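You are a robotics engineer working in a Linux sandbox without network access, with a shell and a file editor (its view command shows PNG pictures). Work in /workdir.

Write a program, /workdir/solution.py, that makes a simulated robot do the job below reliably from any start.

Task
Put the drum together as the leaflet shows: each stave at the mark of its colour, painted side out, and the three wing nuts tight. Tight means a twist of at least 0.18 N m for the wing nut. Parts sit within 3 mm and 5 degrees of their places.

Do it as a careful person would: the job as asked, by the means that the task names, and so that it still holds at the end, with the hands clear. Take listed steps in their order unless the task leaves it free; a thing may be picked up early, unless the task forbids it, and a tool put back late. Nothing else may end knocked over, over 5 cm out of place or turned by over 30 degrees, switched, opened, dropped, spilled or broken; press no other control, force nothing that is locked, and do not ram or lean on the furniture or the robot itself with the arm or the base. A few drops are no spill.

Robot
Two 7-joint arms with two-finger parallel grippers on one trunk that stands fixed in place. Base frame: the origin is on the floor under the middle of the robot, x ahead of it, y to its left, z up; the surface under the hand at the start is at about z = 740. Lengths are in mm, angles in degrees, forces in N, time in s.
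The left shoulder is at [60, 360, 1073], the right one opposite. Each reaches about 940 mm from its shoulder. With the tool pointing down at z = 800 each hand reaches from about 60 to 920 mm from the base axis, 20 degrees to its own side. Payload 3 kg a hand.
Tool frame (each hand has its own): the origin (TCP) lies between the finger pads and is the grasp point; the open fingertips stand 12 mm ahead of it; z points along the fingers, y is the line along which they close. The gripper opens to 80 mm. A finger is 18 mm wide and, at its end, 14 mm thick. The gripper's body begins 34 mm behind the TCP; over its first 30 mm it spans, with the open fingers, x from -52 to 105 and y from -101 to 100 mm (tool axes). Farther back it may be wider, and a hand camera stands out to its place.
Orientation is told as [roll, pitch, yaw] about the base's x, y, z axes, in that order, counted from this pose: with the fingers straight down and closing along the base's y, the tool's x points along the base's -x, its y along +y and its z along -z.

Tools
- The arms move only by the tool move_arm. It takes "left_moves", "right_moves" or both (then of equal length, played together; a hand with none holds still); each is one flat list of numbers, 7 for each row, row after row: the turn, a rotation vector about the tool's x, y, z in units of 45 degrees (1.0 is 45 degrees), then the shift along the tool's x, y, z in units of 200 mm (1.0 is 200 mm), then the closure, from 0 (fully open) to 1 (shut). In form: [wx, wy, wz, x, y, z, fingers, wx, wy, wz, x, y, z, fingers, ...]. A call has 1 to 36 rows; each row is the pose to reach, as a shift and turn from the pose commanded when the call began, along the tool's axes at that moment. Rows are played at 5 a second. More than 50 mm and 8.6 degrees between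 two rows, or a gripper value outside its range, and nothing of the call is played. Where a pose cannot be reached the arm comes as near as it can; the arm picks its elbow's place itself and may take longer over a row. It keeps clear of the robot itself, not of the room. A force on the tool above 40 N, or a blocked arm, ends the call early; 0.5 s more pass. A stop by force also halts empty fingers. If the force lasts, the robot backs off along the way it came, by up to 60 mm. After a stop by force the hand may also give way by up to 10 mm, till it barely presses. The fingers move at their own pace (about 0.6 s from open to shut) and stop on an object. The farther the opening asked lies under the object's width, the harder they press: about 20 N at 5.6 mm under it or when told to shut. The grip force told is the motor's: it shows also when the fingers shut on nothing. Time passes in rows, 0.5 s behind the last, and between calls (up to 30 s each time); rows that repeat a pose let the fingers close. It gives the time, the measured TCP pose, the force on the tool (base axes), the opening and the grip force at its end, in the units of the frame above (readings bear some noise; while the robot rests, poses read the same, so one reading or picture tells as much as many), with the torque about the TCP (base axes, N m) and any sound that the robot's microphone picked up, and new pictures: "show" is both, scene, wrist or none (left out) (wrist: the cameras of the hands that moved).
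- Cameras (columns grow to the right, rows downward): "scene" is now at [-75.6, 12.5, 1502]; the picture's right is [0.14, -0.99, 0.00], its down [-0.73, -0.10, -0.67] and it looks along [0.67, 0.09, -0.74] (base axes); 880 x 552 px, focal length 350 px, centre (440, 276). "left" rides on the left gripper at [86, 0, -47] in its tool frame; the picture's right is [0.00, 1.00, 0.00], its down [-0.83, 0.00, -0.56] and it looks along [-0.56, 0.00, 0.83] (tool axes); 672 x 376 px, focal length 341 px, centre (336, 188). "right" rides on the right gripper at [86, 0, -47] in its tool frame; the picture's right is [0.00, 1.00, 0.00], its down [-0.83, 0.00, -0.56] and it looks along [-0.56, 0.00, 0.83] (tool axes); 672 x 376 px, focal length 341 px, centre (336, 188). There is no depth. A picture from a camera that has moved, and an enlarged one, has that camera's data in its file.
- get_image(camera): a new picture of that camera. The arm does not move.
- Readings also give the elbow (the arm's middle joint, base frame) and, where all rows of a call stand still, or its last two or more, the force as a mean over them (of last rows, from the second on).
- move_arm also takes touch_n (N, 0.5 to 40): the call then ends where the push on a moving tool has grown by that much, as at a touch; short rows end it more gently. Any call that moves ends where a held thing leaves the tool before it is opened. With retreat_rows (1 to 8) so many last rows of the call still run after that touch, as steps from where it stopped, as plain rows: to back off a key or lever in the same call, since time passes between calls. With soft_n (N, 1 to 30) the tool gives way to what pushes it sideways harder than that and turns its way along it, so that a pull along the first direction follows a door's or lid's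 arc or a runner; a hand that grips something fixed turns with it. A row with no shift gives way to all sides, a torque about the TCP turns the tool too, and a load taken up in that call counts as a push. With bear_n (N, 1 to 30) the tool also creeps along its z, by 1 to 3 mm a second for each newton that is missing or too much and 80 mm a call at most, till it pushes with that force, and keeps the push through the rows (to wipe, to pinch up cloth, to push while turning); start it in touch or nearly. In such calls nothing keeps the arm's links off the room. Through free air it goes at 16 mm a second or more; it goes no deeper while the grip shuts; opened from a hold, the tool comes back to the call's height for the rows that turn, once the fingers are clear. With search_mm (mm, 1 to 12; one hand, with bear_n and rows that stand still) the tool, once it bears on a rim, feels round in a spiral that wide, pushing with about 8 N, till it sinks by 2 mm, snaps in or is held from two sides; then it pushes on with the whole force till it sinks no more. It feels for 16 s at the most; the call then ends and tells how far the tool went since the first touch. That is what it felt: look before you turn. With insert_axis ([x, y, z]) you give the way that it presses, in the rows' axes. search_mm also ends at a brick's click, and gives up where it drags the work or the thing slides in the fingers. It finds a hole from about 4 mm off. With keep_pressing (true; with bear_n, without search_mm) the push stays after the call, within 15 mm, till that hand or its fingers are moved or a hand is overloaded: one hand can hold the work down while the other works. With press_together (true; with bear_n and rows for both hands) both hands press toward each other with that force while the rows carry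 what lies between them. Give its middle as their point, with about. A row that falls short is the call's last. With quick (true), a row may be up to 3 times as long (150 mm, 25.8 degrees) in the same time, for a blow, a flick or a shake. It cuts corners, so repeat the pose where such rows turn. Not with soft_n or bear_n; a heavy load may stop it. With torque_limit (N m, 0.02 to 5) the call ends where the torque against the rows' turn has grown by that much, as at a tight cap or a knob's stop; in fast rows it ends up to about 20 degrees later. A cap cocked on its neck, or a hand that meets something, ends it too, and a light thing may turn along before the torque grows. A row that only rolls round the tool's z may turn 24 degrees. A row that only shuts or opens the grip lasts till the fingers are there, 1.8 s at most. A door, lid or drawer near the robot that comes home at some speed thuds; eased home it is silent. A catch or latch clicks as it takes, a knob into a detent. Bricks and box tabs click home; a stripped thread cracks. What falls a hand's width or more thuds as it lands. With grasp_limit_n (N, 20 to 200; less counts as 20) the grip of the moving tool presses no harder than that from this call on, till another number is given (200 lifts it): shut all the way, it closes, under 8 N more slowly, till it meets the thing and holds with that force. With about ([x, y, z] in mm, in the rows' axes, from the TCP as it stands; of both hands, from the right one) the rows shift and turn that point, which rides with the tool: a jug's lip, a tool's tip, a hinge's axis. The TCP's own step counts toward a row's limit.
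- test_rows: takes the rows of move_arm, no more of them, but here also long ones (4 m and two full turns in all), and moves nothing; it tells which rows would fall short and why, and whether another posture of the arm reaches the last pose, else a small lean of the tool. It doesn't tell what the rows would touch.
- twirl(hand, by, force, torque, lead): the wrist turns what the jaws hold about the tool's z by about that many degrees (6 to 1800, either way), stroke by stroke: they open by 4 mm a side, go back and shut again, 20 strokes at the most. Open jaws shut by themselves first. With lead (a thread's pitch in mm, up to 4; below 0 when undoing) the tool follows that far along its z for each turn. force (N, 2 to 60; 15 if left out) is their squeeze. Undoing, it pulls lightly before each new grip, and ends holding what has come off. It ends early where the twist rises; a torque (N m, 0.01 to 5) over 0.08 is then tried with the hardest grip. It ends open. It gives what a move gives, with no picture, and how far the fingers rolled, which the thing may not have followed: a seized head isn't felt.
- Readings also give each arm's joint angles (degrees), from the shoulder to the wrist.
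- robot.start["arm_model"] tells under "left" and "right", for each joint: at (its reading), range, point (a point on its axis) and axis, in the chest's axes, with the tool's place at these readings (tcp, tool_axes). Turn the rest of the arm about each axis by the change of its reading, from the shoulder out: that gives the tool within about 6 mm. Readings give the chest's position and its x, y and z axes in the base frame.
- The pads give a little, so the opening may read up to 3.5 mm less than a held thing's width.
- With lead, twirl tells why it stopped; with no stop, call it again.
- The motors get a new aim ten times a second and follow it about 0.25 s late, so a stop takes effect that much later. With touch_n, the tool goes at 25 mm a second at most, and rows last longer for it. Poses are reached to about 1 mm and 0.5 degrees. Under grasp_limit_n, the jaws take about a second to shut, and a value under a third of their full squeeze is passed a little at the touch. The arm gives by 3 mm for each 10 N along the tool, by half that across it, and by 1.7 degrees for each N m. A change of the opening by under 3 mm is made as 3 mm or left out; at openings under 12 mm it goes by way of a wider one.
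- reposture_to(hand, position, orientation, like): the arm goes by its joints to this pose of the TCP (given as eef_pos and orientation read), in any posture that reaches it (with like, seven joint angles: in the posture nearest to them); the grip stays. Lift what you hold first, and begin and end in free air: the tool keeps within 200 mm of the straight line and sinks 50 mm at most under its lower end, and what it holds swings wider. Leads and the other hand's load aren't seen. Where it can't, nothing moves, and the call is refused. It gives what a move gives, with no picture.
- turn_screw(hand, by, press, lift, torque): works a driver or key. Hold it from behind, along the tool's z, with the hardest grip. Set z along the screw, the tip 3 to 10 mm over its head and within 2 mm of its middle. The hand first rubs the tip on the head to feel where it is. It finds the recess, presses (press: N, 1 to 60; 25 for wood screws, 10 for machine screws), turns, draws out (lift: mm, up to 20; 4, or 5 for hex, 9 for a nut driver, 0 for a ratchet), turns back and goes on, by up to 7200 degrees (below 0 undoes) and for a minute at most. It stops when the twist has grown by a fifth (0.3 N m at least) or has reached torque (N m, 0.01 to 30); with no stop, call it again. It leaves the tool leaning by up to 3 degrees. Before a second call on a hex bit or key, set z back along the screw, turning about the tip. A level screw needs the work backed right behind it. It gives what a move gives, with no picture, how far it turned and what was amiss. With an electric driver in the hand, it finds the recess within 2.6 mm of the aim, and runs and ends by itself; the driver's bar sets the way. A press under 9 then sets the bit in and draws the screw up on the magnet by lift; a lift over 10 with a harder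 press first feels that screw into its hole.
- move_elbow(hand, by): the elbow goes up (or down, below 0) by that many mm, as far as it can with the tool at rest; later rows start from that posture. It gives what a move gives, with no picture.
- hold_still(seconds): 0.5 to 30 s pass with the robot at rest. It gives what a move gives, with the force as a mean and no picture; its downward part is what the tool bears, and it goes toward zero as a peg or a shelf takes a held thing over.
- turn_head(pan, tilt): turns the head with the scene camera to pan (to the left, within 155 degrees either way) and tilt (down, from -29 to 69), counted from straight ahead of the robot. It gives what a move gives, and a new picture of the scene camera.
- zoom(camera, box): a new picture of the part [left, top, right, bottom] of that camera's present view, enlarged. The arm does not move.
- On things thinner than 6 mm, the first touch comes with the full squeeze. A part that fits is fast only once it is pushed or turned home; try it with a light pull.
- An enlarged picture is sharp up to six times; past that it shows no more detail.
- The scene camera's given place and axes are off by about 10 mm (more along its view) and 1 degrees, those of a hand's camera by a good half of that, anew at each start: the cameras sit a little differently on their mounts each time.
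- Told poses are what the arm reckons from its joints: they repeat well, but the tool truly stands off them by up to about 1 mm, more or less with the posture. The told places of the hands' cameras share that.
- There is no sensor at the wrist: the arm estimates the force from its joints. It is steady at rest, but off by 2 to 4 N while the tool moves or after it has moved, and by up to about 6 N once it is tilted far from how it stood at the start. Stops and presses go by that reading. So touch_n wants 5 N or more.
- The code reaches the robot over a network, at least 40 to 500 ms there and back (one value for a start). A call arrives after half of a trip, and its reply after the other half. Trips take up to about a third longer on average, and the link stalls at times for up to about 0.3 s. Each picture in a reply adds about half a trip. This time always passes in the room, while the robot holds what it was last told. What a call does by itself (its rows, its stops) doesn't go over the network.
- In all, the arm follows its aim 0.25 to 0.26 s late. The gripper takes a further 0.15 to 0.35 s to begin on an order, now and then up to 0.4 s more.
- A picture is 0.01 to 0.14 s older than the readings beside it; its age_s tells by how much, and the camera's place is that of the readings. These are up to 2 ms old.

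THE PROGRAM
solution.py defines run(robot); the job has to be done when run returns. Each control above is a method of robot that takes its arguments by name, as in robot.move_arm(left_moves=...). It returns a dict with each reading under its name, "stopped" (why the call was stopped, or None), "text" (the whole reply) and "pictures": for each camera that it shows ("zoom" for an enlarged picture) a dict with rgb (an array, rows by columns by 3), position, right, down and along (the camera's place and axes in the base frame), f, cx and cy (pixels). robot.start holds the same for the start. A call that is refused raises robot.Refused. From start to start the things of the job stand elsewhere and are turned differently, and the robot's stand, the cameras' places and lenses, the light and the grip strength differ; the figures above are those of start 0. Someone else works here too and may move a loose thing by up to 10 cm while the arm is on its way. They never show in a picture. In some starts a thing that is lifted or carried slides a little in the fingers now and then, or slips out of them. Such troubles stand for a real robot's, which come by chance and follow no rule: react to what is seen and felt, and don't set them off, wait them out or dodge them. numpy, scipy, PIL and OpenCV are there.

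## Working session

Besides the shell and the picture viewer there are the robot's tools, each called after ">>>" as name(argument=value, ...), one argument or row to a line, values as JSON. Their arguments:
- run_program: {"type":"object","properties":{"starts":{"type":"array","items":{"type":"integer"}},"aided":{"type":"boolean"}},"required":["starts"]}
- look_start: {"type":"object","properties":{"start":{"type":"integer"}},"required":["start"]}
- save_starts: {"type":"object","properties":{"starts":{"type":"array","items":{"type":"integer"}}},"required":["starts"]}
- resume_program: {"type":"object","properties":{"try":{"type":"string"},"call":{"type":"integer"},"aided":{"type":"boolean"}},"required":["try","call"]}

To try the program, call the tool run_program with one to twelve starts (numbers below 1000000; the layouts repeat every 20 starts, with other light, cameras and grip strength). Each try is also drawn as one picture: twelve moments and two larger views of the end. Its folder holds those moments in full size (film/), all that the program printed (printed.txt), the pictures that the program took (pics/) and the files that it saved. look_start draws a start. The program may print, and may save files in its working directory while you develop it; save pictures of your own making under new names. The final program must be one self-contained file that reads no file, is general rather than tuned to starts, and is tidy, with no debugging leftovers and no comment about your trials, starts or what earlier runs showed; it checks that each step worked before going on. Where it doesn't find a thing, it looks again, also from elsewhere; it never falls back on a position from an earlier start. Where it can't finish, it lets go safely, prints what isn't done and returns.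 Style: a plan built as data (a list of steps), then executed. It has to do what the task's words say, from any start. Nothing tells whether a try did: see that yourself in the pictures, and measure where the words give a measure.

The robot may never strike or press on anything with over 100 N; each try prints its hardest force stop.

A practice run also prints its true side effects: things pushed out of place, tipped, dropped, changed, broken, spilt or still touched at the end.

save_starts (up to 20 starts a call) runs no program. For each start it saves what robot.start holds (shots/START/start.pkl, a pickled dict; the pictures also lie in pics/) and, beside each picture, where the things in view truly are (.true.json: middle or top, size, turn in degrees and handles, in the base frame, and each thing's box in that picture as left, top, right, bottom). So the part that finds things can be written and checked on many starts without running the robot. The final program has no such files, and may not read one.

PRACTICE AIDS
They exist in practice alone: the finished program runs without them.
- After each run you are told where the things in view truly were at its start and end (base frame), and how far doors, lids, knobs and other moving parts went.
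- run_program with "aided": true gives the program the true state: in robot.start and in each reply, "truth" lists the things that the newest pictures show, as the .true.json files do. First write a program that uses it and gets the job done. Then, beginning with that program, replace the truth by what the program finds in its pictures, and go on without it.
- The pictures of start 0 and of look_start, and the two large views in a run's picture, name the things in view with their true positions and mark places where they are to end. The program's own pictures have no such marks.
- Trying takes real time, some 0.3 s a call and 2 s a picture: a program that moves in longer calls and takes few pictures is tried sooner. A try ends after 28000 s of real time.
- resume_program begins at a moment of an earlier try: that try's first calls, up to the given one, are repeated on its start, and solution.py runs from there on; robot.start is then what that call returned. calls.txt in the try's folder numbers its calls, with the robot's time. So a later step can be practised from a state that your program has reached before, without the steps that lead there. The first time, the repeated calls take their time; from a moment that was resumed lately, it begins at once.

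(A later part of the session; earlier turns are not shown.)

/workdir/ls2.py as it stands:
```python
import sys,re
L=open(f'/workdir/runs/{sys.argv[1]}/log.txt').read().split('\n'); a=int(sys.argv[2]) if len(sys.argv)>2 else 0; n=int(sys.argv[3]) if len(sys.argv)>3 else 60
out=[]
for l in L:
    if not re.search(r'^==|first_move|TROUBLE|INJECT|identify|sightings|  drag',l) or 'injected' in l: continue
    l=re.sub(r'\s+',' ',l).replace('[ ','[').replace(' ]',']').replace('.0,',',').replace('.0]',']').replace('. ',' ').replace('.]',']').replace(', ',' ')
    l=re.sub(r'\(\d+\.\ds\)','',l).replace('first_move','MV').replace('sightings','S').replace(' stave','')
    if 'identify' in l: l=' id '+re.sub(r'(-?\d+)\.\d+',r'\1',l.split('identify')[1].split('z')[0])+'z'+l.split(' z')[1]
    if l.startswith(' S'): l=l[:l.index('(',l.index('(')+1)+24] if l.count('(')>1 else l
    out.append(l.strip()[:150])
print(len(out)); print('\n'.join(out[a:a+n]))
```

```bash
cd /workdir && python ls2.py 054_start141 0 70 | cut -c1-220
```

```text
149
S ring 1 area [640 60] [(0.56 [477 -169 750]) (0.4 [686 -154 750]) (0.
id  ring [477 -169 740 -0 -0 1] z [-0 0 1] y [-0.03 1 -0]
S hoop 1 area [640 60] [(0.76 [470 323 749]) (0.4 [667 -148 750]) (0.
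id  hoop [469 322 740 -0 -0 0] z [-0 0 1] y [-0 1 -0]
S head 1 area [640 60] [(0.56 [675 -150 750]) (0.47 [672 -148 750]) (0
id  head [674 -150 739 0 0 0] z [0 -0 1] y [-0.01 1 0]
S buffer 1 area [640 60] [(0.78 [401 -306 746]) (0.77 [483 -292 746]) (0
id  buffer [401 -306 739 -0 0 99] z [0 0.01 1] y [-0.99 -0.16 0]
id  buffer [482 -291 739 -0 0 84] z [0 0 1] y [-1 0.09 -0]
id  buffer [523 -333 739 0 -0 130] z [0 -0 1] y [-0.76 -0.65 0]
S nut 1 area [640 60] [(0.57 [672 -303 749]) (0.54 [591 -273 748]) (0
id  nut [672 -302 739 0 -0 31] z [-0.01 -0.01 1] y [-0.52 0.85 0.01]
id  nut [600 -273 748 -124 2 127] z [-1 0.04 0.02] y [-0.04 -1 -0]
id  nut [720 -286 748 -17 88 17] z [0.92 0.39 0] y [-0.39 0.92 0]
!! TROUBLE forced second look
S ring 1 area [640 60] [(0.55 [477 -169 750]) (0.39 [676 -146 749]) (0
id  ring [476 -168 739 -0 -0 -0] z [-0 0 1] y [0 1 -0]
S hoop 1 area [640 60] [(0.77 [471 323 748]) (0.39 [667 -148 749]) (0
id  hoop [470 323 739 0 0 0] z [0 -0 1] y [-0 1 0]
S head 1 area [640 60] [(0.57 [674 -150 750]) (0.46 [669 -147 749]) (0
id  head [674 -150 739 -0 0 0] z [0.01 0 1] y [-0 1 -0]
S buffer 1 area [640 60] [(0.78 [401 -306 745]) (0.75 [482 -291 745]) (0
id  buffer [400 -305 739 0 0 163] z [0 0 1] y [-0.28 -0.96 0]
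id  buffer [482 -291 739 -0 0 25] z [0 0 1] y [-0.42 0.91 -0]
id  buffer [522 -333 739 0 0 126] z [0 -0 1] y [-0.81 -0.59 0]
S nut 1 area [640 60] [(0.54 [728 -282 748]) (0.54 [672 -302 748]) (0
id  nut [719 -285 747 -17 88 17] z [0.92 0.38 0] y [-0.38 0.92 0]
id  nut [671 -302 739 0 -0 31] z [0 -0.01 1] y [-0.53 0.85 0.01]
id  nut [599 -273 747 -124 2 127] z [-1 0.05 0.02] y [-0.05 -1 0]
== step 0 red call 49 t 112.1
MV red [636 384 880 0 0 88] 2.26 left grasp [0 0 -4 0 12 0] seat
== step 1 red call 69 t 168.1
MV red [725 302 879 0 0 88] 1.75 left grasp [0 0 -4 -19 0 179] seat
== step 2 red call 90 t 208.1
MV red [676 226 880 0 0 88] 2.02 left grasp [0 0 -4 -19 0 179] seat
== step 3 white call 112 t 251.2
MV white [630 228 880 0 0 88] 1.37 left grasp [0 0 -4 0 -0 180] seat
== step 4 white call 171 t 364.8
MV white [679 304 880 0 0 88] 1.42 left grasp [0 0 -4 0 -0 180] seat
== step 5 white call 193 t 406.7
MV white [728 380 879 0 0 88] 1.94 left grasp [0 0 -4 0 -0 0] seat
== step 6 blue call 225 t 473.1
MV blue [682 382 880 0 0 88] 1.46 left grasp [0 0 -4 0 -0 0] seat
== step 7 blue call 248 t 522.7
MV blue [722 224 879 0 0 88] 0.92 left grasp [0 0 -4 -19 0 179] seat
== step 8 blue call 284 t 590.4
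MV blue [633 306 880 0 0 88] 0.92 left grasp [0 0 -4 -19 0 179] seat
== step 9 ring call 303 t 628.0
MV ring [477 -169 740 -0 -0 -1] 0.6 left grasp [-65 -17 21 -0 -0 -75] seat
INJECT [411 -184.6 995.8]
== survey call 310 t 645.2
S ring 3 area [584 55] [(0.7 [480 -171 749]) (0.7 [480 -171 749]) (0.
id  ring [480 -170 739 0 -0 -8] z [-0.01 -0 1] y [0.15 0.99 0]
== step 9 ring call 319 t 665.2
MV ring [480 -171 739 0 -0 -9] 0.6 left grasp [-58 -34 21 -0 -0 -60] seat
INJECT [526.2 89 993.9]
== survey call 326 t 700.3
S ring 3 area [584 55] [(0.6 [563 25 909]) (0.59 [563 26 909]) (0.5
id  ring [560 21 900 -24 15 6] z [0.24 0.43 0.87] y [-0.17 0.9 -0.4]
S 3 area [584 55] [(0.28 [742 -145 781]) (0.2 [519 60 832]) (0.17
S 6 area [742 -145] [(0.2 [519 60 832]) (0.13 [738 -139 786]) (0
S 3 area [480 20] [(0.26 [574 194 808]) (0.26 [596 233 787]) (0.
S 6 area [574 194] [(0.13 [532 9 842]) (0.12 [517 60 837]) (0.1
S 6 area [596 233] [(0.16 [523 60 840]) (0.15 [604 353 774]) (0.
S 3 area [740 20] [(0.27 [648 37 817]) (0.23 [617 265 782]) (0.
S 6 area [648 37] [(0.26 [649 40 821]) (0.17 [616 0 821]) (0.12
S 3 area [480 320] [(0.26 [663 331 781]) (0.21 [655 315 787]) (0.
S 6 area [663 331] [(0.19 [597 304 773]) (0.17 [507 59 842]) (0.1
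S 3 area [740 320] [(0.28 [699 553 751]) (0.2 [909 284 748]) (0.1
S 6 area [699 553] [(0.15 [689 555 751]) (0.15 [689 555 751]) (0.
```

```bash
cd /workdir && cat src/f_bench.py
```

```text
# ---------------------------------------------------------------- what is on the table

SHOWS = {"base": 0.3, "stave": 0.35, "ring": 0.45, "head": 0.4, "hoop": 0.45, "buffer": 0.55, "nut": 0.34}
UNSURE = {"stave": 0.3, "ring": 0.05, "head": 0.05, "hoop": 0.05, "buffer": 0.08, "nut": 0.08}
MEMBRANE, HANDY = 162.7, np.array([520, 0])


class Bench:
    """Knows where things are, and keeps that up to date."""

    def __init__(self, rig):
        self.rig = rig
        self.forget()

    def forget(self):
        self.floor, self.base = TABLE, Body("base", BASE, shift(z=TABLE))
        self.parts = [Body(kind, shape, shift(z=TABLE)) for kind, shape, count in (
            ("ring", RING, 1), ("hoop", HOOP, 1), ("head", HEAD, 1), ("buffer", BUFFER, 3), ("nut", NUT, 3))
            for _ in range(count)]
        for part in self.parts:
            part.known = False
        self.furniture, self.marks, self.rack, self.bare, self.ghosts = [], [], None, None, []
        self.crowd, self.at_drum = (None, None, None), self.rig.mounts["scene"]
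        for mount in self.rig.mounts.values():
            mount.pose = np.eye(4)

    @property
    def bodies(self):
        return [self.base] + self.furniture + [p for p in self.parts if p.known]

    def obstacles(self, leave_out=None):
        """The surface points of all that lies or stands about, and a search tree over them."""
        bodies = [b for b in self.bodies if b is not leave_out and not b.hand]
        key = [b.pose.tobytes() for b in bodies]
        if key != self.crowd[0]:
            cloud = np.concatenate([apply(b.pose, b.shape.cloud) for b in bodies])
            cloud = cloud[np.unique(np.round(cloud / 3), axis=0, return_index=True)[1]]
            self.crowd = (key, cloud, cKDTree(cloud))
        return self.crowd[1:]

    def overview(self):
        corners = grid(AREA[:, 0], AREA[:, 1] * [0.9, 0.9], [TABLE])
        return self.rig.look_over(np.concatenate([corners, corners[2:] + 120 * Z]))

    def calibrate(self, hand, views):
        """Works out how the hand's camera sits, from its views of the base and of its own fingers."""
        mount, seen = self.rig.mounts[hand], []
        for view in views:
            probe = Body("base", BASE, self.base.pose)
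            if find_base(view, probe) > SHOWS["base"]:
                thirds = round(heading((inv(self.base.pose) @ probe.pose)[:, 0]) / 120)
                seen.append((view, inv(view.pose) @ probe.pose @ spin(Z, -120 * thirds)))
        if len(seen) < 3:
            raise Trouble(f"the {hand} camera does not see the base")
        points = np.concatenate([polar(70, [0, 90, 180, 270], BASE_HEIGHT), polar(ROD_RADIUS, [0, 120, 240], 100)])
        start = seen[0][0].told @ seen[0][1]

        def unpack(x):
            return pose(x[:3], turn(x[3:6])), pose(at(start) + x[6:9], turn((heading(start[:, 0]) + x[9]) * Z))

        def misses(x):
            sits, base = unpack(x)
            gaps = [apply(view.told @ sits @ local, points) - apply(base, points) for view, local in seen]
            return np.r_[np.ravel(gaps), x[:3] / 12, x[3:6], (base[2, 3] - self.floor) * 0.5]

        mount.pose, self.base.pose = unpack(least_squares(misses, np.zeros(10), loss="soft_l1").x)
        pivot = inv(views[0].told) @ views[0].tools[hand]
        fit(views, [], {mount: (pivot, [1.5, 1.5, 1.5, 0.02, 0.02, 0.1])}, reaches=(2, 1, 0.5))
        sharpen([view for view, _ in seen], self.base, [2, 2, 2, 0.02, 0.02, 1], [])
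        self.floor = self.base.pose[2, 3]

    def take_stock(self, wide, view, seen_base):
        """With the base measured by the hands, sets the scene camera right and finds all else. Returns the doubtful sightings."""
        mount, turns = view.mount, round(heading((inv(self.base.pose) @ seen_base)[:, 0]) / 120)
        mount.pose = inv(view.told) @ self.base.pose @ spin(Z, 120 * turns) @ inv(seen_base) @ view.pose
        fit([view], [self.base], {mount: (mount.pose, [10, 10, 20, 1, 1, 1])})
        if norm(at(mount.pose)) > 70 or norm(turn_of(mount.pose)) > 5:
            raise Trouble("the cameras disagree about the base")
        self.marks = [paint_of(view.colour(apply(self.base.pose, polar(75, 20 + 40 * k + span(12, 2), BASE_HEIGHT)), [self.base]))
                      for k in range(9)]
        self.find_rack(view)
        for seen in self.marks, [p.colour for p in self.parts]:
            if any(seen.count(colour) != 3 for colour in COLOURS):
                raise Trouble("the colours of the marks and staves are not clear")
        self.find_leaflets(wide)
        doubtful = self.find_missing([view])
        flat = [p for p in self.parts if p.known and p.kind != "stave"]
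        free = {p: (pose(middle_of(p)), [3, 3, 0.1, 0.1, 0.1, 3]) for p in flat}
        fit([view], [self.base] + flat, {**free, mount: (mount.pose, [3, 3, 3, 0.3, 0.3, 0.3])}, self.bodies)
        self.map_table(view)
        return doubtful

    def find_rack(self, view):
        probe = Body("rack", FULL_RACK, np.eye(4))
        places = lattice(AREA, 7.0)
        for yaws in 90 + span(30, 6), 270 + span(150, 6):
            found = hunt([view], probe, spread_out(shift(z=self.floor), places, yaws), 7, span(4, 1), FLAT, [self.base])
            if found and found[0][0] > 0.55:
                break
        if not found or found[0][0] < 0.4:
            raise Trouble("the rack of staves is not in sight")
        self.rack = Body("rack", RACK, found[0][1])
        self.furniture.append(self.rack)
        staves = [Body("stave", STAVE, slot) for slot in self.rack_slots()]
        self.parts += staves
        for stave in staves:
            stave.colour = stave_paint([view], stave, self.bodies)

    def find_leaflets(self, view):
        probe = Body("leaflet", LEAFLET, np.eye(4))
        frames = spread_out(shift(z=self.floor), grid(np.arange(600, 1100, 9.0), np.arange(-500, 900, 9.0)), span(24, 3))
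        for quality, frame in hunt([view], probe, frames, 9, span(3, 1), [10, 10, 1, 0.3, 0.3, 5], self.bodies, 10):
            if quality > 0.42 and all(norm(at(frame) - at(b.pose)) > 380 for b in self.furniture if b.kind == "leaflet"):
                self.furniture.append(Body("leaflet", LEAFLET, frame))

    def missing(self, kind=None):
        return [p for p in self.parts if not p.known and kind in (None, p.kind)]

    def credible(self, part, quality, frame):
        """Whether a sighting counts. It has to be clearer where a hand has looked in vain."""
        doubt = 0.05 * sum(norm(middle_of(part, frame) - ghost) < 15 for ghost in self.ghosts)
        return quality - doubt > SHOWS[part.kind] and not self.taken(part, frame)

    def sightings(self, views, part, floor, area):
        """Where the views may show such a part. A large one is sought among the edges that nothing known accounts for."""
        for view in views:
            view.discount(self.bodies if part.kind not in SMALL and len(views) > 1 else [], self.bodies)
        found = FINDERS[part.kind](views, part, floor, self.bodies, np.clip(area, *AREA))
        for view in views:
            view.discount([], [])
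        return found

    def find_missing(self, views, area=AREA):
        """Looks for the parts whose place is not known. Returns what may be one but does not show clearly, the likeliest first."""
        doubtful = []
        for kind in FINDERS:
            for floor, region in self.levels(kind, area):
                for part in self.missing(kind)[:1]:
                    for quality, frame in self.sightings(views, part, floor, region):
                        if self.missing(kind) and self.credible(part, quality - UNSURE[kind], frame):
                            self.identify(views, kind, frame)
                        else:
                            doubtful.append((quality, Body(kind, part.shape, frame)))
        return sorted(doubtful, key=lambda d: SHOWS[d[1].kind] - d[0])

    def confirm(self, views, probe):
        """Settles by these views whether there is a missing part about where the probe is."""
        middle = middle_of(probe)
        floor = self.level_under(probe) if probe.kind in SMALL else self.floor
        reach = np.ptp(probe.shape.cloud, axis=0).max() / 2 + 25
        for quality, frame in self.sightings(views, probe, floor, middle[:2] + [[-reach], [reach]]):
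            if self.credible(probe, quality, frame) and norm(middle_of(probe, frame) - middle) < reach:
                self.identify(views, probe.kind, frame)
                return
        self.ghosts.append(middle)

    def places_to_look(self):
        """The base, and while parts are missing, where they were last and then all over the table."""
        spots = [at(self.base.pose)[:2]]
        yield spots[0]
        for part in self.parts:
            if not part.known and norm(middle_of(part)[:2]) > 200 and all(norm(middle_of(part)[:2] - s) > 90 for s in spots):
                spots.append(middle_of(part)[:2])
                yield spots[-1]
        for spot in sorted(grid([480, 740], [-280, 20, 320]), key=lambda s: norm(s - spots[-1])):
            if self.missing():
                yield spot

    def levels(self, kind, area):
        """The heights on which such a part may lie, each with its area."""
        yield self.floor, area
        if kind in SMALL and any(p.placed for p in self.parts):
            yield self.floor + MEMBRANE, at(self.base.pose)[:2] + [[-75], [75]]
            yield self.floor + RACK_HEIGHT, at(self.rack.pose)[:2] + [[-120], [120]]

    def identify(self, views, kind, frame):
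        """Settles which of the missing parts it is that has been found."""
        paint = stave_paint(views, Body(kind, STAVE, frame), self.bodies) if kind == "stave" else None
        part = max(self.missing(kind), key=lambda p: (p.colour == paint, -displacement(p, frame)))
        part.pose, part.known = frame, True

    def review(self, views, parts):
        """Checks that these parts are where they were last, as far as the views show those places. The first is the sharpest."""
        for part in parts:
            if part.known and sum(len(view.showing(part, self.bodies)) for view in views) > 60:
                quality, frame = self.spot(views[:1], part)
                if quality < SHOWS[part.kind] + 0.1:
                    quality, frame = max((quality, frame), self.spot(views, part), key=lambda f: f[0])
                part.known = self.credible(part, quality + 0.08 * part.placed, frame)
                stays = (part.placed and part.kind == "buffer") or displacement(part, frame) < 3.5
                if part.placed and part.kind == "nut":
                    part.pose = pose(at(part.pose), level(frame)[:3, :3])
                    part.known = part.known or any(has_colour(view, part, part.pose) for view in views)
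                elif part.known and not stays:
                    part.pose = frame

    def map_table(self, view):
        """Notes how far each spot of the table is from its edge and from things that are not the job's."""
        points, image, seen = chart(view, self.floor, 5.0)
        tints = tint(cv2.GaussianBlur(image, (0, 0), 0.8))
        wood = abs(tints - np.median(tints[paint_map(image) == 3], 0)).max(-1) < 0.17
        covered = view.hidden(points.reshape(-1, 3), self.bodies).reshape(wood.shape)
        free = ndimage.binary_closing(seen & (wood | ndimage.binary_dilation(covered, iterations=2)))
        self.bare = points.reshape(-1, 3), 5 * ndimage.distance_transform_edt(free).ravel()

    def margin(self, point):
        return self.bare[1][np.linalg.norm(self.bare[0][:, :2] - point[:2], axis=1).argmin()]

    def free_spots(self, room, part, count=6):
        """Spots of the bare table with that much room around, the handiest first."""
        points, margin = self.bare
        apart = cKDTree(self.obstacles(part)[0][:, :2]).query(points[:, :2])[0]
        merit = np.minimum(apart, 170) + np.minimum(margin, room + 40) - 0.12 * np.linalg.norm(points[:, :2] - HANDY, axis=1)
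        merit[(margin < room) | (apart < room)] = -np.inf
        spots = []
        while len(spots) < count and np.isfinite(merit.max()):
            spots.append(points[merit.argmax()])
            merit[np.linalg.norm(points - spots[-1], axis=1) < 70] = -np.inf
        return spots

    def drum_outline(self):
        return apply(self.base.pose, np.concatenate([polar(115, span(180, 30), z) for z in (0, ROD_HEIGHT + 10)]))

    def follow_base(self, before):
        for part in self.parts:
            if part.placed:
                part.pose = self.base.pose @ inv(before) @ part.pose

    def blocked(self, scene):
        return len(scene.showing(self.base, self.bodies)) < 200

    def track_base(self, scene, close=None):
        """Finds the base again in a picture of the scene camera, unless an arm is in its way, and more exactly in one from a hand."""
        before, spread = self.base.pose, [2, 2, 0.05, 0.01, 0.01, 1]
        first = close if close and self.blocked(scene) else scene
        self.base.pose = level(raised(before, self.floor - before[2, 3]))
        if sharpen([first], self.base, spread, self.bodies, (1.5, 0.8)) < 0.45:
            self.base.pose = before
            for reach, step in (12, 2), (130, 4):
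                offsets = grid(span(reach, step), span(reach, step), 0, 0, 0, span(4 + reach / 5, step))
                found = self.hunt_drum(first, at(before), offsets, step, 4)
                if found and found[0][0] > SHOWS["base"]:
                    self.base.pose = found[0][1]
                    break
            else:
                raise Trouble("the base is not where it was")
        self.follow_base(before)
        if close:
            before = self.base.pose
            sharpen([close], self.base, [0.7, 0.7, 0.3, 0.05, 0.05, 0.2], self.bodies, (1.5, 1, 0.6))
            self.follow_base(before)
        if close and first is scene:
            scene.mount = self.at_drum = Mount(scene.mount.pose)
            pivot = inv(scene.told) @ pose(middle_of(self.base))
            fit([scene], [self.base], {scene.mount: (pivot, [1, 1, 0.5, 0.05, 0.05, 0.2])}, self.bodies, (1.5, 0.8))

    def rack_slots(self):
        return self.rack.pose @ RACK_SLOTS

    def in_rack(self, part):
        return part.kind == "stave" and part.pose[2, 2] > 0.99 and \
            np.linalg.norm(at(self.rack_slots()) - at(part.pose), axis=1).min() < 9

    def on_base(self, part):
        return np.linalg.norm((apply(part.pose, part.shape.cloud) - at(self.base.pose))[:, :2], axis=1).min() < 75

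    def track_rack(self, view):
        """Follows the rack, with the staves in it, where it has been moved."""
        before = self.rack.pose
        staves = [b for b in self.bodies if self.in_rack(b)]
        others = [b for b in self.bodies if b is not self.rack and b not in staves]
        probe = Body("rack", sum((STAVE.moved(inv(before) @ s.pose) for s in staves), RACK), before)
        frames = varied(before, before, grid(span(120, 4), span(120, 4), 0, 0, 0, span(32, 4)))
        for quality, frame in hunt([view], probe, frames, 4, span(3, 1), FLAT, others, 4, True)[:1]:
            if quality > support([view], probe, others) + 0.1:
                for body in staves + [self.rack]:
                    body.pose = frame @ inv(before) @ body.pose

    def hunt_drum(self, view, pivot, offsets, step, count):
        """Looks for the base with all that is on it, shifted by the offsets and turned about the pivot."""
        back = inv(self.base.pose)
        shapes = [p.shape.unseen() if p.kind == "nut" else p.shape for p in self.parts if p.placed]
        frames = [back @ p.pose for p in self.parts if p.placed]
        drum = Body("drum", sum(map(Shape.moved, shapes, frames), BASE), self.base.pose)
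        return hunt([view], drum, varied(drum.pose, pose(pivot), offsets), step, span(2, 0.7),
                    [2, 2, 0.05, 0.01, 0.01, 1], [b for b in self.bodies if b.hand], count, True)

    def track_drag(self, hand, nut, turned):
        """Follows the drum after the hand has turned that nut by so much. Returns how far the drum has turned along."""
        before, axes = self.base.pose, nut.pose[:3, :3]
        offsets = grid(span(3, 1.5), span(3, 1.5), 0, 0, 0, np.arange(-turned - 4, 4, 0.8))
        scene = self.rig.look_at(self.drum_outline())
        scene.mount = self.at_drum
        found = self.hunt_drum(self.rig.look(hand) if self.blocked(scene) else scene, at(nut.pose), offsets, 1.5, 2)
        if not found or found[0][0] < SHOWS["base"]:
            raise Trouble("the drum is not where it was")
        self.base.pose = found[0][1]
        self.follow_base(before)
        nut.pose = pose(at(nut.pose), axes)
        return -heading((inv(before) @ self.base.pose)[:, 0])

    def refine_held(self, views, part):
        fit(views, [part], {part: (np.eye(4), [0.7, 0.5, 0.3, 1.5, 1.5, 1.5])}, self.bodies, (2, 1, 0.6))

    def track_held(self, views, part):
        """Measures how the part sits in the fingers, also where it has slid."""
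        pivot, before, others = np.eye(4), part.pose, self.bodies
        for view in views:
            view.discount([b for b in others if b is self.base or b.placed], others)
        self.refine_held(views, part)
        found = [(support(views, part, others) + 0.09, part.pose)]
        offsets = grid(span(8, 1), 0, np.arange(-2, 15), 0, span(14, 0.7), 0)
        frames, part.pose = varied(before, pivot, offsets), before
        values = sum(scores(view, part, frames, 0.8, view.showing(part, others)) for view in views)
        for part.pose in peaks(frames, values, 3, 3, part.shape.cloud[[0, -1]]):
            fit(views, [part], {part: (pivot, [1.5, 0.5, 1.5, 1.5, 1.5, 1.5])}, others, (2, 1, 0.6))
            found.append((support(views, part, others), part.pose))
        quality, part.pose = max(found, key=lambda f: f[0])
        return quality

    def spot(self, views, part, reach=7.2):
        """Finds a part again that lies or stands about where it did. Returns how well it shows, and its pose."""
        turns = [0] if part.kind in ROUND else span(48 if part.kind == "nut" else 6, 3)
        tilt = 2 if part.kind in ("stave", "nut") else 0.5
        offsets = grid(span(reach, 1.2), span(reach, 1.2), 0, 0, 0, turns)
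        frames = varied(part.pose, pose(middle_of(part)), offsets)
        spread = [2, 2, 0.4, tilt, tilt, min(max(turns), 3)]
        found = hunt(views, part, frames, 1.2, np.unique(np.clip(turns, -2, 2)), spread, self.bodies, 3, part.kind != "nut")
        quality, frame = (found + [(0, part.pose)])[0]
        if part.kind in WALLED:
            still = Body(part.kind, part.shape, part.pose, part.hand)
            there = sharpen(views, still, spread, [b for b in self.bodies if b is not part], (1.5, 0.8))
            quality, frame = (there, still.pose) if there > quality - 0.06 else (quality, frame)
        if part.kind == "stave" and not part.placed:
            outer, top = paints_seen(views, Body("stave", STAVE, frame), [b for b in self.bodies if b is not part])[:2]
            if outer + top and part.colour not in outer + top:
                return 0, part.pose
        return quality, frame

    def relocate(self, view, part):
        """Finds a loose part in a hand's picture, where it was or nearby."""
        middle = middle_of(part)
        found = [self.spot([view], part)]
        if part.kind in RESTS and found[0][0] < 0.68:
            nearby = FINDERS[part.kind]([view], part, self.level_under(part), self.bodies, middle[:2] + [[-130], [130]])
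            found += [f for f in nearby if f[0] > found[0][0] + 0.08 and not self.taken(part, f[1])]
        quality, frame = max(found, key=lambda f: f[0])
        if quality < SHOWS[part.kind]:
            part.known = False
            self.ghosts.append(middle)
            raise Trouble(f"the {part.name} is not where it was")
        part.pose = level(frame) if angle(frame[:3, 2], Z) < 3 and part.kind != "stave" else frame

    def level_under(self, part):
        lowest = apply(part.pose, part.shape.cloud)[:, 2].min()
        return self.floor if lowest < self.floor + 3 else lowest

    def taken(self, part, frame):
        """Whether another part of that kind is known to be there."""
        reach, back = np.maximum(0.45 * np.ptp(part.shape.cloud, axis=0), 9), inv(pose(middle_of(part, frame), frame[:3, :3]))
        return any((abs(apply(back, middle_of(p))) < reach).all() for p in self.bodies if p is not part and p.kind == part.kind)

    def seated(self, views, part):
        """Whether the part shows in its seat."""
        quality, frame = self.spot(views, part, 4.8)
        off = inv(part.pose) @ frame
        good = quality > 0.8 * SHOWS[part.kind] and norm(at(off)) < 3.5 and angle(off[:3, 2], Z) < 6
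        if good and part.kind == "nut":
            part.pose = pose(at(part.pose), level(frame)[:3, :3])
        return good
```

```bash
cd /workdir && cat src/h_work.py
```

```text
# ---------------------------------------------------------------- the work

FULL_TWIST, DRAG = 0.55, 1.5
NUT_SEAT, NUT_START = 191.0, 196.0
OVER_NUT = pose(15.5 * Z, FINGERS_DOWN)
ANY_WAY = span(180, 15)[1:]


class Step:
    """One line of the plan: an action of the worker's, and for a part its seat, a pose in the base's frame.

    entry is how far above the seat the part first meets what takes it, above how far it is held to be
    aimed, and short how far it may be let go. turns are the turns about its axis that leave it
    the same, and lean is how far the tool may lean meanwhile.
    """

    def __init__(self, action, kind, seat=None, entry=0.0, above=50.0, short=0.0, turns=(0,), lean=20.0, colour=None):
        self.action, self.kind, self.colour = action, kind, colour
        self.seat, self.entry, self.above, self.short, self.turns, self.lean = seat, entry, above, short, turns, lean
        self.part, self.done = None, False

    @property
    def name(self):
        return f"{self.colour} {self.kind}" if self.colour else self.kind

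    def fits(self, part, base):
        """Whether the part is in this step's seat. A nut may be anywhere on its thread."""
        local = inv(base.pose @ self.seat) @ part.pose
        off = middle_of(part, local) - part.shape.cloud.mean(0)
        if self.kind == "nut":
            off[2] -= np.clip(off[2], NUT_SEAT - NUT_START, 0)
        upright = abs(local[2, 2]) if self.kind == "buffer" else local[2, 2]
        turned = min(abs(wrap(heading(local[:, 0]) - a)) for a in self.turns)
        return part.name == self.name and norm(off) < 3.5 and upright > 0.995 and turned < 8


def make_plan(marks):
    """The leaflet's steps, in its order. marks are the colours at the base's nine slots."""
    rods = [polar(ROD_RADIUS, 120 * k) for k in range(3)]
    return [
        *(Step("place", "stave", slot, entry=TENON, above=154, lean=42, colour=colour)
          for colour in COLOURS for slot, mark in zip(BASE_SLOTS, marks) if mark == colour),
        Step("place", "ring", shift(z=140), entry=6.4, above=34, turns=ANY_WAY),
        Step("place", "head", shift(z=154), entry=7, above=34, turns=ANY_WAY),
        Step("place", "hoop", shift(z=163), entry=24, above=50, short=6, turns=(0, 120, 240)),
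        *(Step("place", "buffer", pose(rod + 179 * Z), entry=21, above=46, turns=ANY_WAY, lean=28) for rod in rods),
        *(Step("place", "nut", pose(rod + NUT_START * Z), entry=4, above=30, turns=ANY_WAY, lean=3) for rod in rods),
        Step("run_down", "running down of the nuts"),
        Step("tighten", "tightening of the nuts"),
    ]


class Worker:
    def __init__(self, robot):
        self.rig = Rig(robot)
        self.bench = Bench(self.rig)
        self.planner = Planner(self.rig, self.bench)
        self.router = Router(self.planner)
        self.plan, self.origin, self.idle = [], None, {hand: [] for hand in HANDS}

    # ---- looking

    def prepare(self):
        """Makes the plan. Where the things are not found, it looks again with the head turned."""
        rig, (pan, tilt) = self.rig, self.rig.reading["head pan, tilt"]
        for aside in 0, -9, 9, -4:
            with reported():
                if aside:
                    rig.turn_head(pan + aside, tilt)
                for hand in HANDS:
                    self.planner.retire(hand)
                self.explore()
                self.plan = make_plan(self.bench.marks)
                return
            self.bench.forget()

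    def explore(self):
        """Finds the base, sets the three cameras right on it and finds the parts."""
        rig, bench = self.rig, self.bench
        wide, overview = rig.look_wide(), bench.overview()
        if find_base(overview, bench.base) < SHOWS["base"]:
            raise Trouble("the base is not in sight")
        seen_base = bench.base.pose
        bench.base.pose = level(raised(seen_base, TABLE - seen_base[2, 3]))
        for hand in "right", "left":
            self.planner.call_up(hand)
            target, views = at(bench.base.pose) + BASE_HEIGHT * Z, []
            for yaw, aside, opening in (-45, -90, 80), (-20, 110, 30), (45, 90, 55), (20, -110, 15):
                axes = downward(heading(target - rig.arms[hand].points[0]) + yaw)
                rig.move(hand, pose(target - axes @ apply(CAMERA, [aside, 0, 345]), axes), opening=opening)
                views.append(rig.look(hand))
            bench.calibrate(hand, views)
        self.examine([overview], bench.take_stock(wide, overview, seen_base))

    def look_round(self, spot, yaws, radius=None):
        """Pictures of a spot from those sides, by the nearer hand. With a radius, they are enlarged to show that much of it."""
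        rig, views = self.rig, []
        hand = min(HANDS, key=lambda h: norm(rig.arms[h].points[0] - spot))
        self.planner.call_up(hand)
        for yaw in yaws:
            axes = downward(heading(spot - rig.arms[hand].points[0]) + yaw * rig.arms[hand].side)
            tool = pose(spot - axes @ apply(CAMERA, (self.bench.floor + 350 - spot[2]) * Z), axes)
            with contextlib.suppress(Trouble):
                self.planner.travel(hand, self.planner.drawn_in(rig.arms[hand], tool), 80)
                views.append(rig.look_at(spot + polar(radius, span(180, 30)), hand) if radius else rig.look(hand))
        return views

    def examine(self, views, doubtful, most=4):
        """Takes a close look at what may be missing parts in these views."""
        bench, looked = self.bench, []
        for quality, probe in doubtful:
            middle = middle_of(probe)
            if bench.missing(probe.kind) and bench.credible(probe, quality + 0.12, probe.pose) \
                    and len(looked) < most and all(norm(middle - spot) > 25 for spot in looked):
                looked.append(middle)
                close = self.look_round(middle, (-120, -25, 70), np.ptp(probe.shape.cloud, axis=0).max() / 2 + 40)
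                bench.confirm(close + views[:1 + 2 * (probe.kind == "stave")], probe)

    def survey(self):
        """Looks at all things anew, seeks those that are not where they were, and notes which steps still hold."""
        bench = self.bench
        self.clear_hands()
        overview = bench.overview()
        bench.track_base(overview)
        bench.track_rack(overview)
        for part in bench.parts:
            part.known &= part.kind != "stave" or part.placed or bench.in_rack(part)
        for spot in bench.places_to_look():
            views = [overview] + self.look_round(np.r_[spot, bench.floor + 40], (-65, 65))
            bench.review(views, [p for p in bench.parts if not p.covered])
            self.examine(views, bench.find_missing(views, spot + [[-240], [240]]))
        for step in self.plan:
            if step.action == "place" and not (step.part and step.part.covered):
                step.part = next((p for p in bench.bodies if step.fits(p, bench.base)), None)
                step.done = step.part is not None
        for part in bench.parts:
            part.placed = any(step.part is part for step in self.plan)
        if self.note_covered():
            self.survey()

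    def sight(self, hand, part, hemmed=False):
        """Measures the base and the held part in one pair of pictures. Among its like, the part is left to the hand's camera."""
        rig, bench = self.rig, self.bench
        load = apply(rig.where(part), part.shape.cloud)
        close, scene = rig.look(hand), rig.look_at(np.concatenate([bench.drum_outline(), load]))
        bench.track_base(scene, close)
        if hemmed:
            bench.refine_held([close], part)
        else:
            bench.track_held([close, scene], part)

    # ---- taking and leaving

    def pick(self, move):
        """Takes the part. Tells whether it was where the move was planned for."""
        rig, bench, planner = self.rig, self.bench, self.planner
        hand, part, planned = move.hand, move.part, move.part.pose
        planner.tried.append(planned @ move.grasp.tool)
        planner.call_up(hand)
        planner.travel(hand, backed(planned @ move.grasp.tool, 38), move.grasp.opening)
        bench.relocate(rig.look(hand), part)
        if displacement(part, planned) > 7:
            return False
        grasp = min(planner.grasps(part), key=move.grasp.unlikeness)
        tool = part.pose @ grasp.tool
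        if norm(turn_of(inv(rig.tool(hand)) @ tool)) > 12:
            return False
        rig.move(hand, backed(tool, 26))
        if rig.feel_way(hand, tool, 4) > 2.5:
            rig.move(hand, backed(tool, 38))
            raise Trouble(f"something is in the way of the fingers at the {part.name}")
        if grasp.flush:
            rig.feel_way(hand, raised(tool, -4), 1, 5)
        width = rig.set_fingers(hand, 0)
        if not (3 < width < grasp.opening - 3 if grasp.rough else abs(width - grasp.width) < 3):
            rig.set_fingers(hand, grasp.opening)
            rig.move(hand, backed(tool, 38))
            raise Trouble(f"the fingers missed the {part.name}")
        self.origin, racked = part.pose, bench.in_rack(part)
        self.take(hand, part, grasp)
        for goal in pose(planner.way_out(part)) @ rig.tool(hand):
            if rig.feel_way(hand, goal, 5, 14) > 8:
                rig.feel_way(hand, tool)
                self.let_go(hand, grasp.opening)
                raise Trouble(f"the {part.name} does not come away")
        if not racked:
            planner.leave_edge(hand)
        return True

    def drag(self, move):
        """Draws the part over the table with the fingertips."""
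        rig, hand, tool = self.rig, move.hand, move.part.pose @ move.grasp.tool
        self.planner.tried.append(tool)
        self.planner.call_up(hand)
        self.planner.travel(hand, raised(tool, 25), 0)
        if rig.feel_way(hand, raised(tool, -6), 2, 6) < 14:
            rig.feel_way(hand, raised(move.goal @ inv(move.part.pose), -2.5) @ rig.tool(hand), 5, 22)
            move.part.pose = pose((at(rig.tool(hand)) - at(tool)) * [1, 1, 0]) @ move.part.pose
        rig.move(hand, raised(rig.tool(hand), 25), step=8)
        move.part.known = False

    def take(self, hand, part, grasp):
        self.rig.take(hand, part)
        part.pose = shift(y=-(part.pose @ grasp.tool)[1, 3]) @ part.pose

    def let_go(self, hand, opening):
        self.rig.release(hand)
        self.rig.set_fingers(hand, opening)
        self.rig.move(hand, backed(self.rig.tool(hand), 38), step=12)

    def put_down(self, hand, part, goal, opening):
        rig = self.rig
        self.planner.travel(hand, raised(goal @ inv(part.pose), 25))
        self.bench.track_held([rig.look(hand)], part)
        rig.feel_way(hand, raised(goal @ inv(part.pose), 7), 4)
        rig.feel_way(hand, raised(goal @ inv(part.pose), -3), 1, 5)
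        rig.move(hand, raised(rig.tool(hand), 1))
        self.let_go(hand, opening)
        part.pose = self.router.settled(part, goal)

    def clear_hands(self):
        """Puts back what the hands hold, and parks them."""
        for hand, part in self.rig.held.items():
            if part:
                grasp = Grasp(inv(part.pose), min(self.rig.opening(hand) + 14, 80), self.rig.opening(hand))
                move = self.router.racking(part, hand, grasp)
                try:
                    self.put_down(hand, part, move.goal if move else self.origin, grasp.opening)
                except Trouble:
                    if part.hand:
                        self.rig.feel_way(hand, raised(self.rig.tool(hand), -300), 5)
                        self.let_go(hand, grasp.opening)
                    part.known = False
        for hand in sorted(HANDS, key=lambda h: -self.rig.tool(h)[2, 3]):
            try:
                self.planner.park(hand)
            except Trouble:
                self.rig.unwind(hand)
                self.planner.retire(hand)

    def hand_over(self, giver, part, grasp):
        rig, bench, taker = self.rig, self.bench, other(giver)
        self.planner.travel(giver, self.router.meeting(giver, part, inv(part.pose)) @ inv(part.pose))
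        bench.track_held([rig.look(giver), rig.look_at(apply(rig.where(part), part.shape.cloud))], part)
        rig.move(taker, backed(rig.where(part) @ grasp.tool, 150), opening=grasp.opening)
        for back in 50, 30:
            rig.move(taker, backed(rig.where(part) @ grasp.tool, back))
            bench.track_held([rig.look(taker)], part)
        tool = rig.where(part) @ grasp.tool
        rig.move(taker, backed(tool, 24))
        if rig.feel_way(taker, tool, 4, 9) > 4 or abs(rig.set_fingers(taker, 0) - grasp.width) > 3:
            rig.set_fingers(taker, grasp.opening)
            rig.move(taker, backed(tool, 150))
            raise Trouble(f"the {taker} hand missed the {part.name}")
        rig.release(giver)
        self.take(taker, part, grasp)
        rig.set_fingers(giver, rig.opening(giver) + 20)
        rig.move(giver, backed(rig.tool(giver), 120), step=15)
        self.planner.park(giver)

    # ---- the steps

    def insert(self, hand, part, step, seat):
        """Brings the held part over its seat and lowers it in, trying round about where it meets an edge."""
        rig, bench = self.rig, self.bench
        outward = seat[:3, 1] * 6 if step.kind == "stave" else np.zeros(3)

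        def aim(rise, aside=np.zeros(3)):
            return raised(bench.base.pose @ pose(aside) @ seat @ inv(part.pose), rise)

        for _ in range(3):
            self.planner.travel(hand, aim(step.above, outward))
            self.sight(hand, part)
            if norm((at(aim(step.above, outward)) - at(rig.tool(hand)))[:2]) < 12:
                break
        points = part.shape.cloud[abs(part.shape.cloud[:, 2] - part.shape.cloud[:, 2].min()) < 1]
        for nudge in [(0, 0), (0, 0), *polar(0.9, [0, 180, 90, 270])[:, :2], *polar(1.7, span(180, 45)[1:])[:, :2]]:
            rig.move(hand, aim(step.above - 8, outward))
            if rig.feel_way(hand, aim(step.entry + 9, outward), 5) > 4:
                raise Trouble(f"the {part.name} met something on its way down")
            self.sight(hand, part, step.kind == "stave")
            aside = seat[:3, :2] @ nudge
            rig.settle(hand, aim(step.entry + 3, aside), apply(part.pose, points))
            rig.feel_way(hand, raised(rig.tool(hand), -7), 1)
            proud = (rig.tool(hand) - aim(0))[2, 3]
            if proud < step.entry - 2:
                rig.feel_way(hand, raised(rig.tool(hand), -proud - 4), 2, 9)
                proud = (rig.tool(hand) - aim(0))[2, 3]
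            if proud < step.short + 2.9:
                return
            rig.move(hand, raised(rig.tool(hand), step.entry + 8 - proud), aim(step.entry + 9, outward), step=6)
            rig.move(hand, aim(step.above, outward), step=15)
            self.sight(hand, part)
        raise Trouble(f"the {part.name} does not go in")

    def place(self, step):
        """Brings a part for the step one move nearer to its seat."""
        bench, move = self.bench, self.router.first_move(step)
        hand, part, grasp, seat = move.hand, move.part, move.grasp, inv(bench.base.pose) @ move.goal
        if not grasp.width:
            self.drag(move)
            self.survey()
            return
        if not self.pick(move):
            return
        if not move.seats:
            self.put_down(hand, part, move.goal, grasp.opening)
            if part.kind == "stave" and (grasp.rough or displacement(part, move.goal) > 5):
                self.survey()
            return
        if move.second:
            self.hand_over(hand, part, move.second)
            hand, grasp = other(hand), move.second
        self.insert(hand, part, step, seat)
        if step.kind == "nut":
            self.start_nut(hand, part, seat)
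        else:
            self.let_go(hand, grasp.width + 10)
            part.pose = bench.base.pose @ seat
        step.part, step.done, part.placed = part, True, True
        self.check_seat(hand, part)
        self.note_covered()

    def note_covered(self):
        """A part is out of sight once one of another kind lies on it. Tells whether one has come to light again."""
        before = sum(part.covered for part in self.bench.parts)
        for k, step in enumerate(self.plan):
            if step.part:
                step.part.covered = any(later.part and later.kind != step.kind for later in self.plan[k:])
        return sum(part.covered for part in self.bench.parts) < before

    def check_seat(self, hand, part):
        close = self.rig.look(hand)
        if part.kind == "nut" or not self.bench.seated([close], part):
            self.bench.track_base(self.rig.look_at(self.bench.drum_outline()), close)
            if not self.bench.seated([close], part):
                raise Trouble(f"the {part.name} does not sit right")

    # ---- the nuts

    def start_nut(self, hand, nut, seat):
        """Turns the nut, which sits on the rod's tip, onto the thread and leaves it."""
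        turned, _ = self.rig.roll(hand, 250, 12, bear_n=5)
        self.rig.release(hand)
        nut.pose = pose(at(self.bench.base.pose @ seat) - PITCH * turned / 360 * Z, level(nut.pose)[:3, :3])
        self.rig.set_fingers(hand, WINGS_OPEN)
        self.leave_nut(hand, nut)

    def grip_barrel(self, hand, nut):
        """Takes the nut by its barrel, with the wings between the fingers, which drive them where the barrel slips.

        Returns how far the wrist can turn from there.
        """
        rig, arm = self.rig, self.rig.arms[hand]
        tool = min(nut.pose @ spin(Z, [68, 248]) @ OVER_NUT, key=lambda t: abs(arm.wrist(t) - 55))
        if abs(arm.wrist(tool) - arm.wrist(rig.tool(hand))) > 10:
            rig.roll(hand, arm.wrist(rig.tool(hand)) - arm.wrist(tool), 22)
        rig.move(hand, tool)
        if not 13 < rig.set_fingers(hand, 0) < 30:
            rig.set_fingers(hand, WINGS_OPEN)
            raise Trouble("the fingers missed a nut's barrel")
        return 150 + arm.wrist(tool)

    def stroke(self, hand, nut, by, each):
        """Turns the gripped nut on. Tells whether the twist stopped the hand."""
        turned, stopped = self.rig.roll(hand, by, each, torque_limit=FULL_TWIST)
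        sinks = np.clip(nut.pose[2, 3] - self.bench.floor - NUT_SEAT, 0, PITCH * turned / 360)
        nut.pose = raised(nut.pose, -sinks) @ spin(Z, -turned)
        return stopped

    def slack(self, nut):
        """How far the nut can be turned before it may meet its buffer."""
        return 360 * (nut.pose[2, 3] - self.bench.floor - NUT_SEAT - 0.3) / PITCH

    def pull_tight(self, hand, nut):
        """Turns the nut bit by bit till the wrist bears the full twist or the whole drum turns along.

        The drum takes well over the twist that is asked to be turned on the table. Returns the nut's own turn, or None.
        """
        rig, bench = self.rig, self.bench
        turned, room, unseen, drag, twists = 0, 0, 0, 0, [0.2, 0.2]
        while drag < DRAG and min(twists[-3:]) < FULL_TWIST and turned < 1200:
            if room < 20:
                rig.set_fingers(hand, WINGS_OPEN)
                self.idle[hand].append(rig.moment(hand)[2])
                room = self.grip_barrel(hand, nut)
                bench.track_drag(hand, nut, unseen)
                unseen = 0
            by = np.interp(max(twists[-2:]), [0.1, 0.2, 0.35], [20, 10, 5])
            stopped = self.stroke(hand, nut, by, 4)
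            twists.append(max(rig.moment(hand)[2] - np.median(self.idle[hand]), 0.2 * stopped))
            turned, room, unseen = turned + by, room - by, unseen + by
            if max(twists[-2:]) > 0.1:
                drag, unseen = bench.track_drag(hand, nut, unseen), 0
        rig.set_fingers(hand, WINGS_OPEN)
        return turned - drag if turned < 1200 else None

    def reach_nut(self, nut):
        """Brings the open fingers of the handier hand round the wings of a nut on its rod. Returns that hand."""
        rig, planner = self.rig, self.planner
        ways = [(planner.strain(hand, tool, WINGS_OPEN, nut) + planner.parked(hand), hand, tool)
                for hand in HANDS for tool in nut.pose @ spin(Z, [0, 180]) @ OVER_NUT]
        _, hand, tool = min(ways, key=lambda w: w[0])
        grasp = inv(nut.pose) @ tool
        planner.call_up(hand)
        planner.travel(hand, backed(tool, 42), WINGS_OPEN)
        self.idle[hand].append(rig.moment(hand)[2])
        self.check_seat(hand, nut)
        rig.move(hand, backed(nut.pose @ grasp, 28))
        if rig.feel_way(hand, nut.pose @ grasp, 4) > 3:
            raise Trouble("something is in the way of the fingers at a nut")
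        return hand

    def leave_nut(self, hand, nut):
        """Lifts the open fingers off, and turns the hand so that its camera faces the wings."""
        rig, wrist = self.rig, self.rig.arms[hand].wrist
        tools = [t for t in nut.pose @ spin(Z, [0, 180]) @ OVER_NUT if abs(wrist(t)) < 150]
        tool = min(tools, key=lambda t: abs(wrist(t) - wrist(rig.tool(hand))))
        rig.move(hand, backed(rig.tool(hand), 20), backed(tool, 42))
        self.idle[hand].append(rig.moment(hand)[2])

    def nuts(self):
        return [step.part for step in self.plan if step.kind == "nut"]

    def run_down(self, step):
        """Turns each nut down till it nearly meets its buffer, so that the hoop stays level."""
        for nut in reversed(self.nuts()):
            if self.slack(nut) > 30:
                hand, stopped = self.reach_nut(nut), False
                while self.slack(nut) > 30 and not stopped:
                    stopped = self.stroke(hand, nut, min(self.slack(nut), self.grip_barrel(hand, nut)), 20)
                    self.rig.set_fingers(hand, WINGS_OPEN)
                    self.bench.track_drag(hand, nut, 8)
                self.leave_nut(hand, nut)
        step.done = True

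    def tighten(self, step):
        """Goes round the nuts till one has been pulled tight and the other two are found tight after it."""
        firm = 0
        for nut in self.nuts() * 4:
            hand = self.reach_nut(nut)
            turned = self.pull_tight(hand, nut)
            self.leave_nut(hand, nut)
            firm = 0 if turned is None else firm + 1 if turned < 60 else 1
            if firm == 3:
                step.done = True
                return
        raise Trouble("the nuts do not get tight")

    # ---- the whole job

    def do(self, step):
        for _ in range(8):
            getattr(self, step.action)(step)
            if step.done:
                return
        raise Trouble(f"the {step.name} does not get to its place")

    def carry_out(self):
        """Works through the plan. After a trouble it looks anew, till that has been in vain too often."""
        furthest = in_vain = 0
        for attempt in range(20):
            with reported():
                if attempt or self.bench.missing():
                    self.survey()
                for step in self.plan:
                    if not step.done:
                        self.do(step)
                return
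            done = sum(step.done for step in self.plan)
            furthest, in_vain = max(furthest, done), 1 if done > furthest else in_vain + 1
            if in_vain > 5:
                return


def run(robot):
    worker = Worker(robot)
    worker.prepare()
    if not worker.plan:
        print("Nothing is done: the parts of the drum were not found.")
        return
    worker.carry_out()
    with reported():
        worker.clear_hands()
    undone = [step.name for step in worker.plan if not step.done]
    print("Not done: " + ", ".join(undone) if undone else "The drum is put together.")
```

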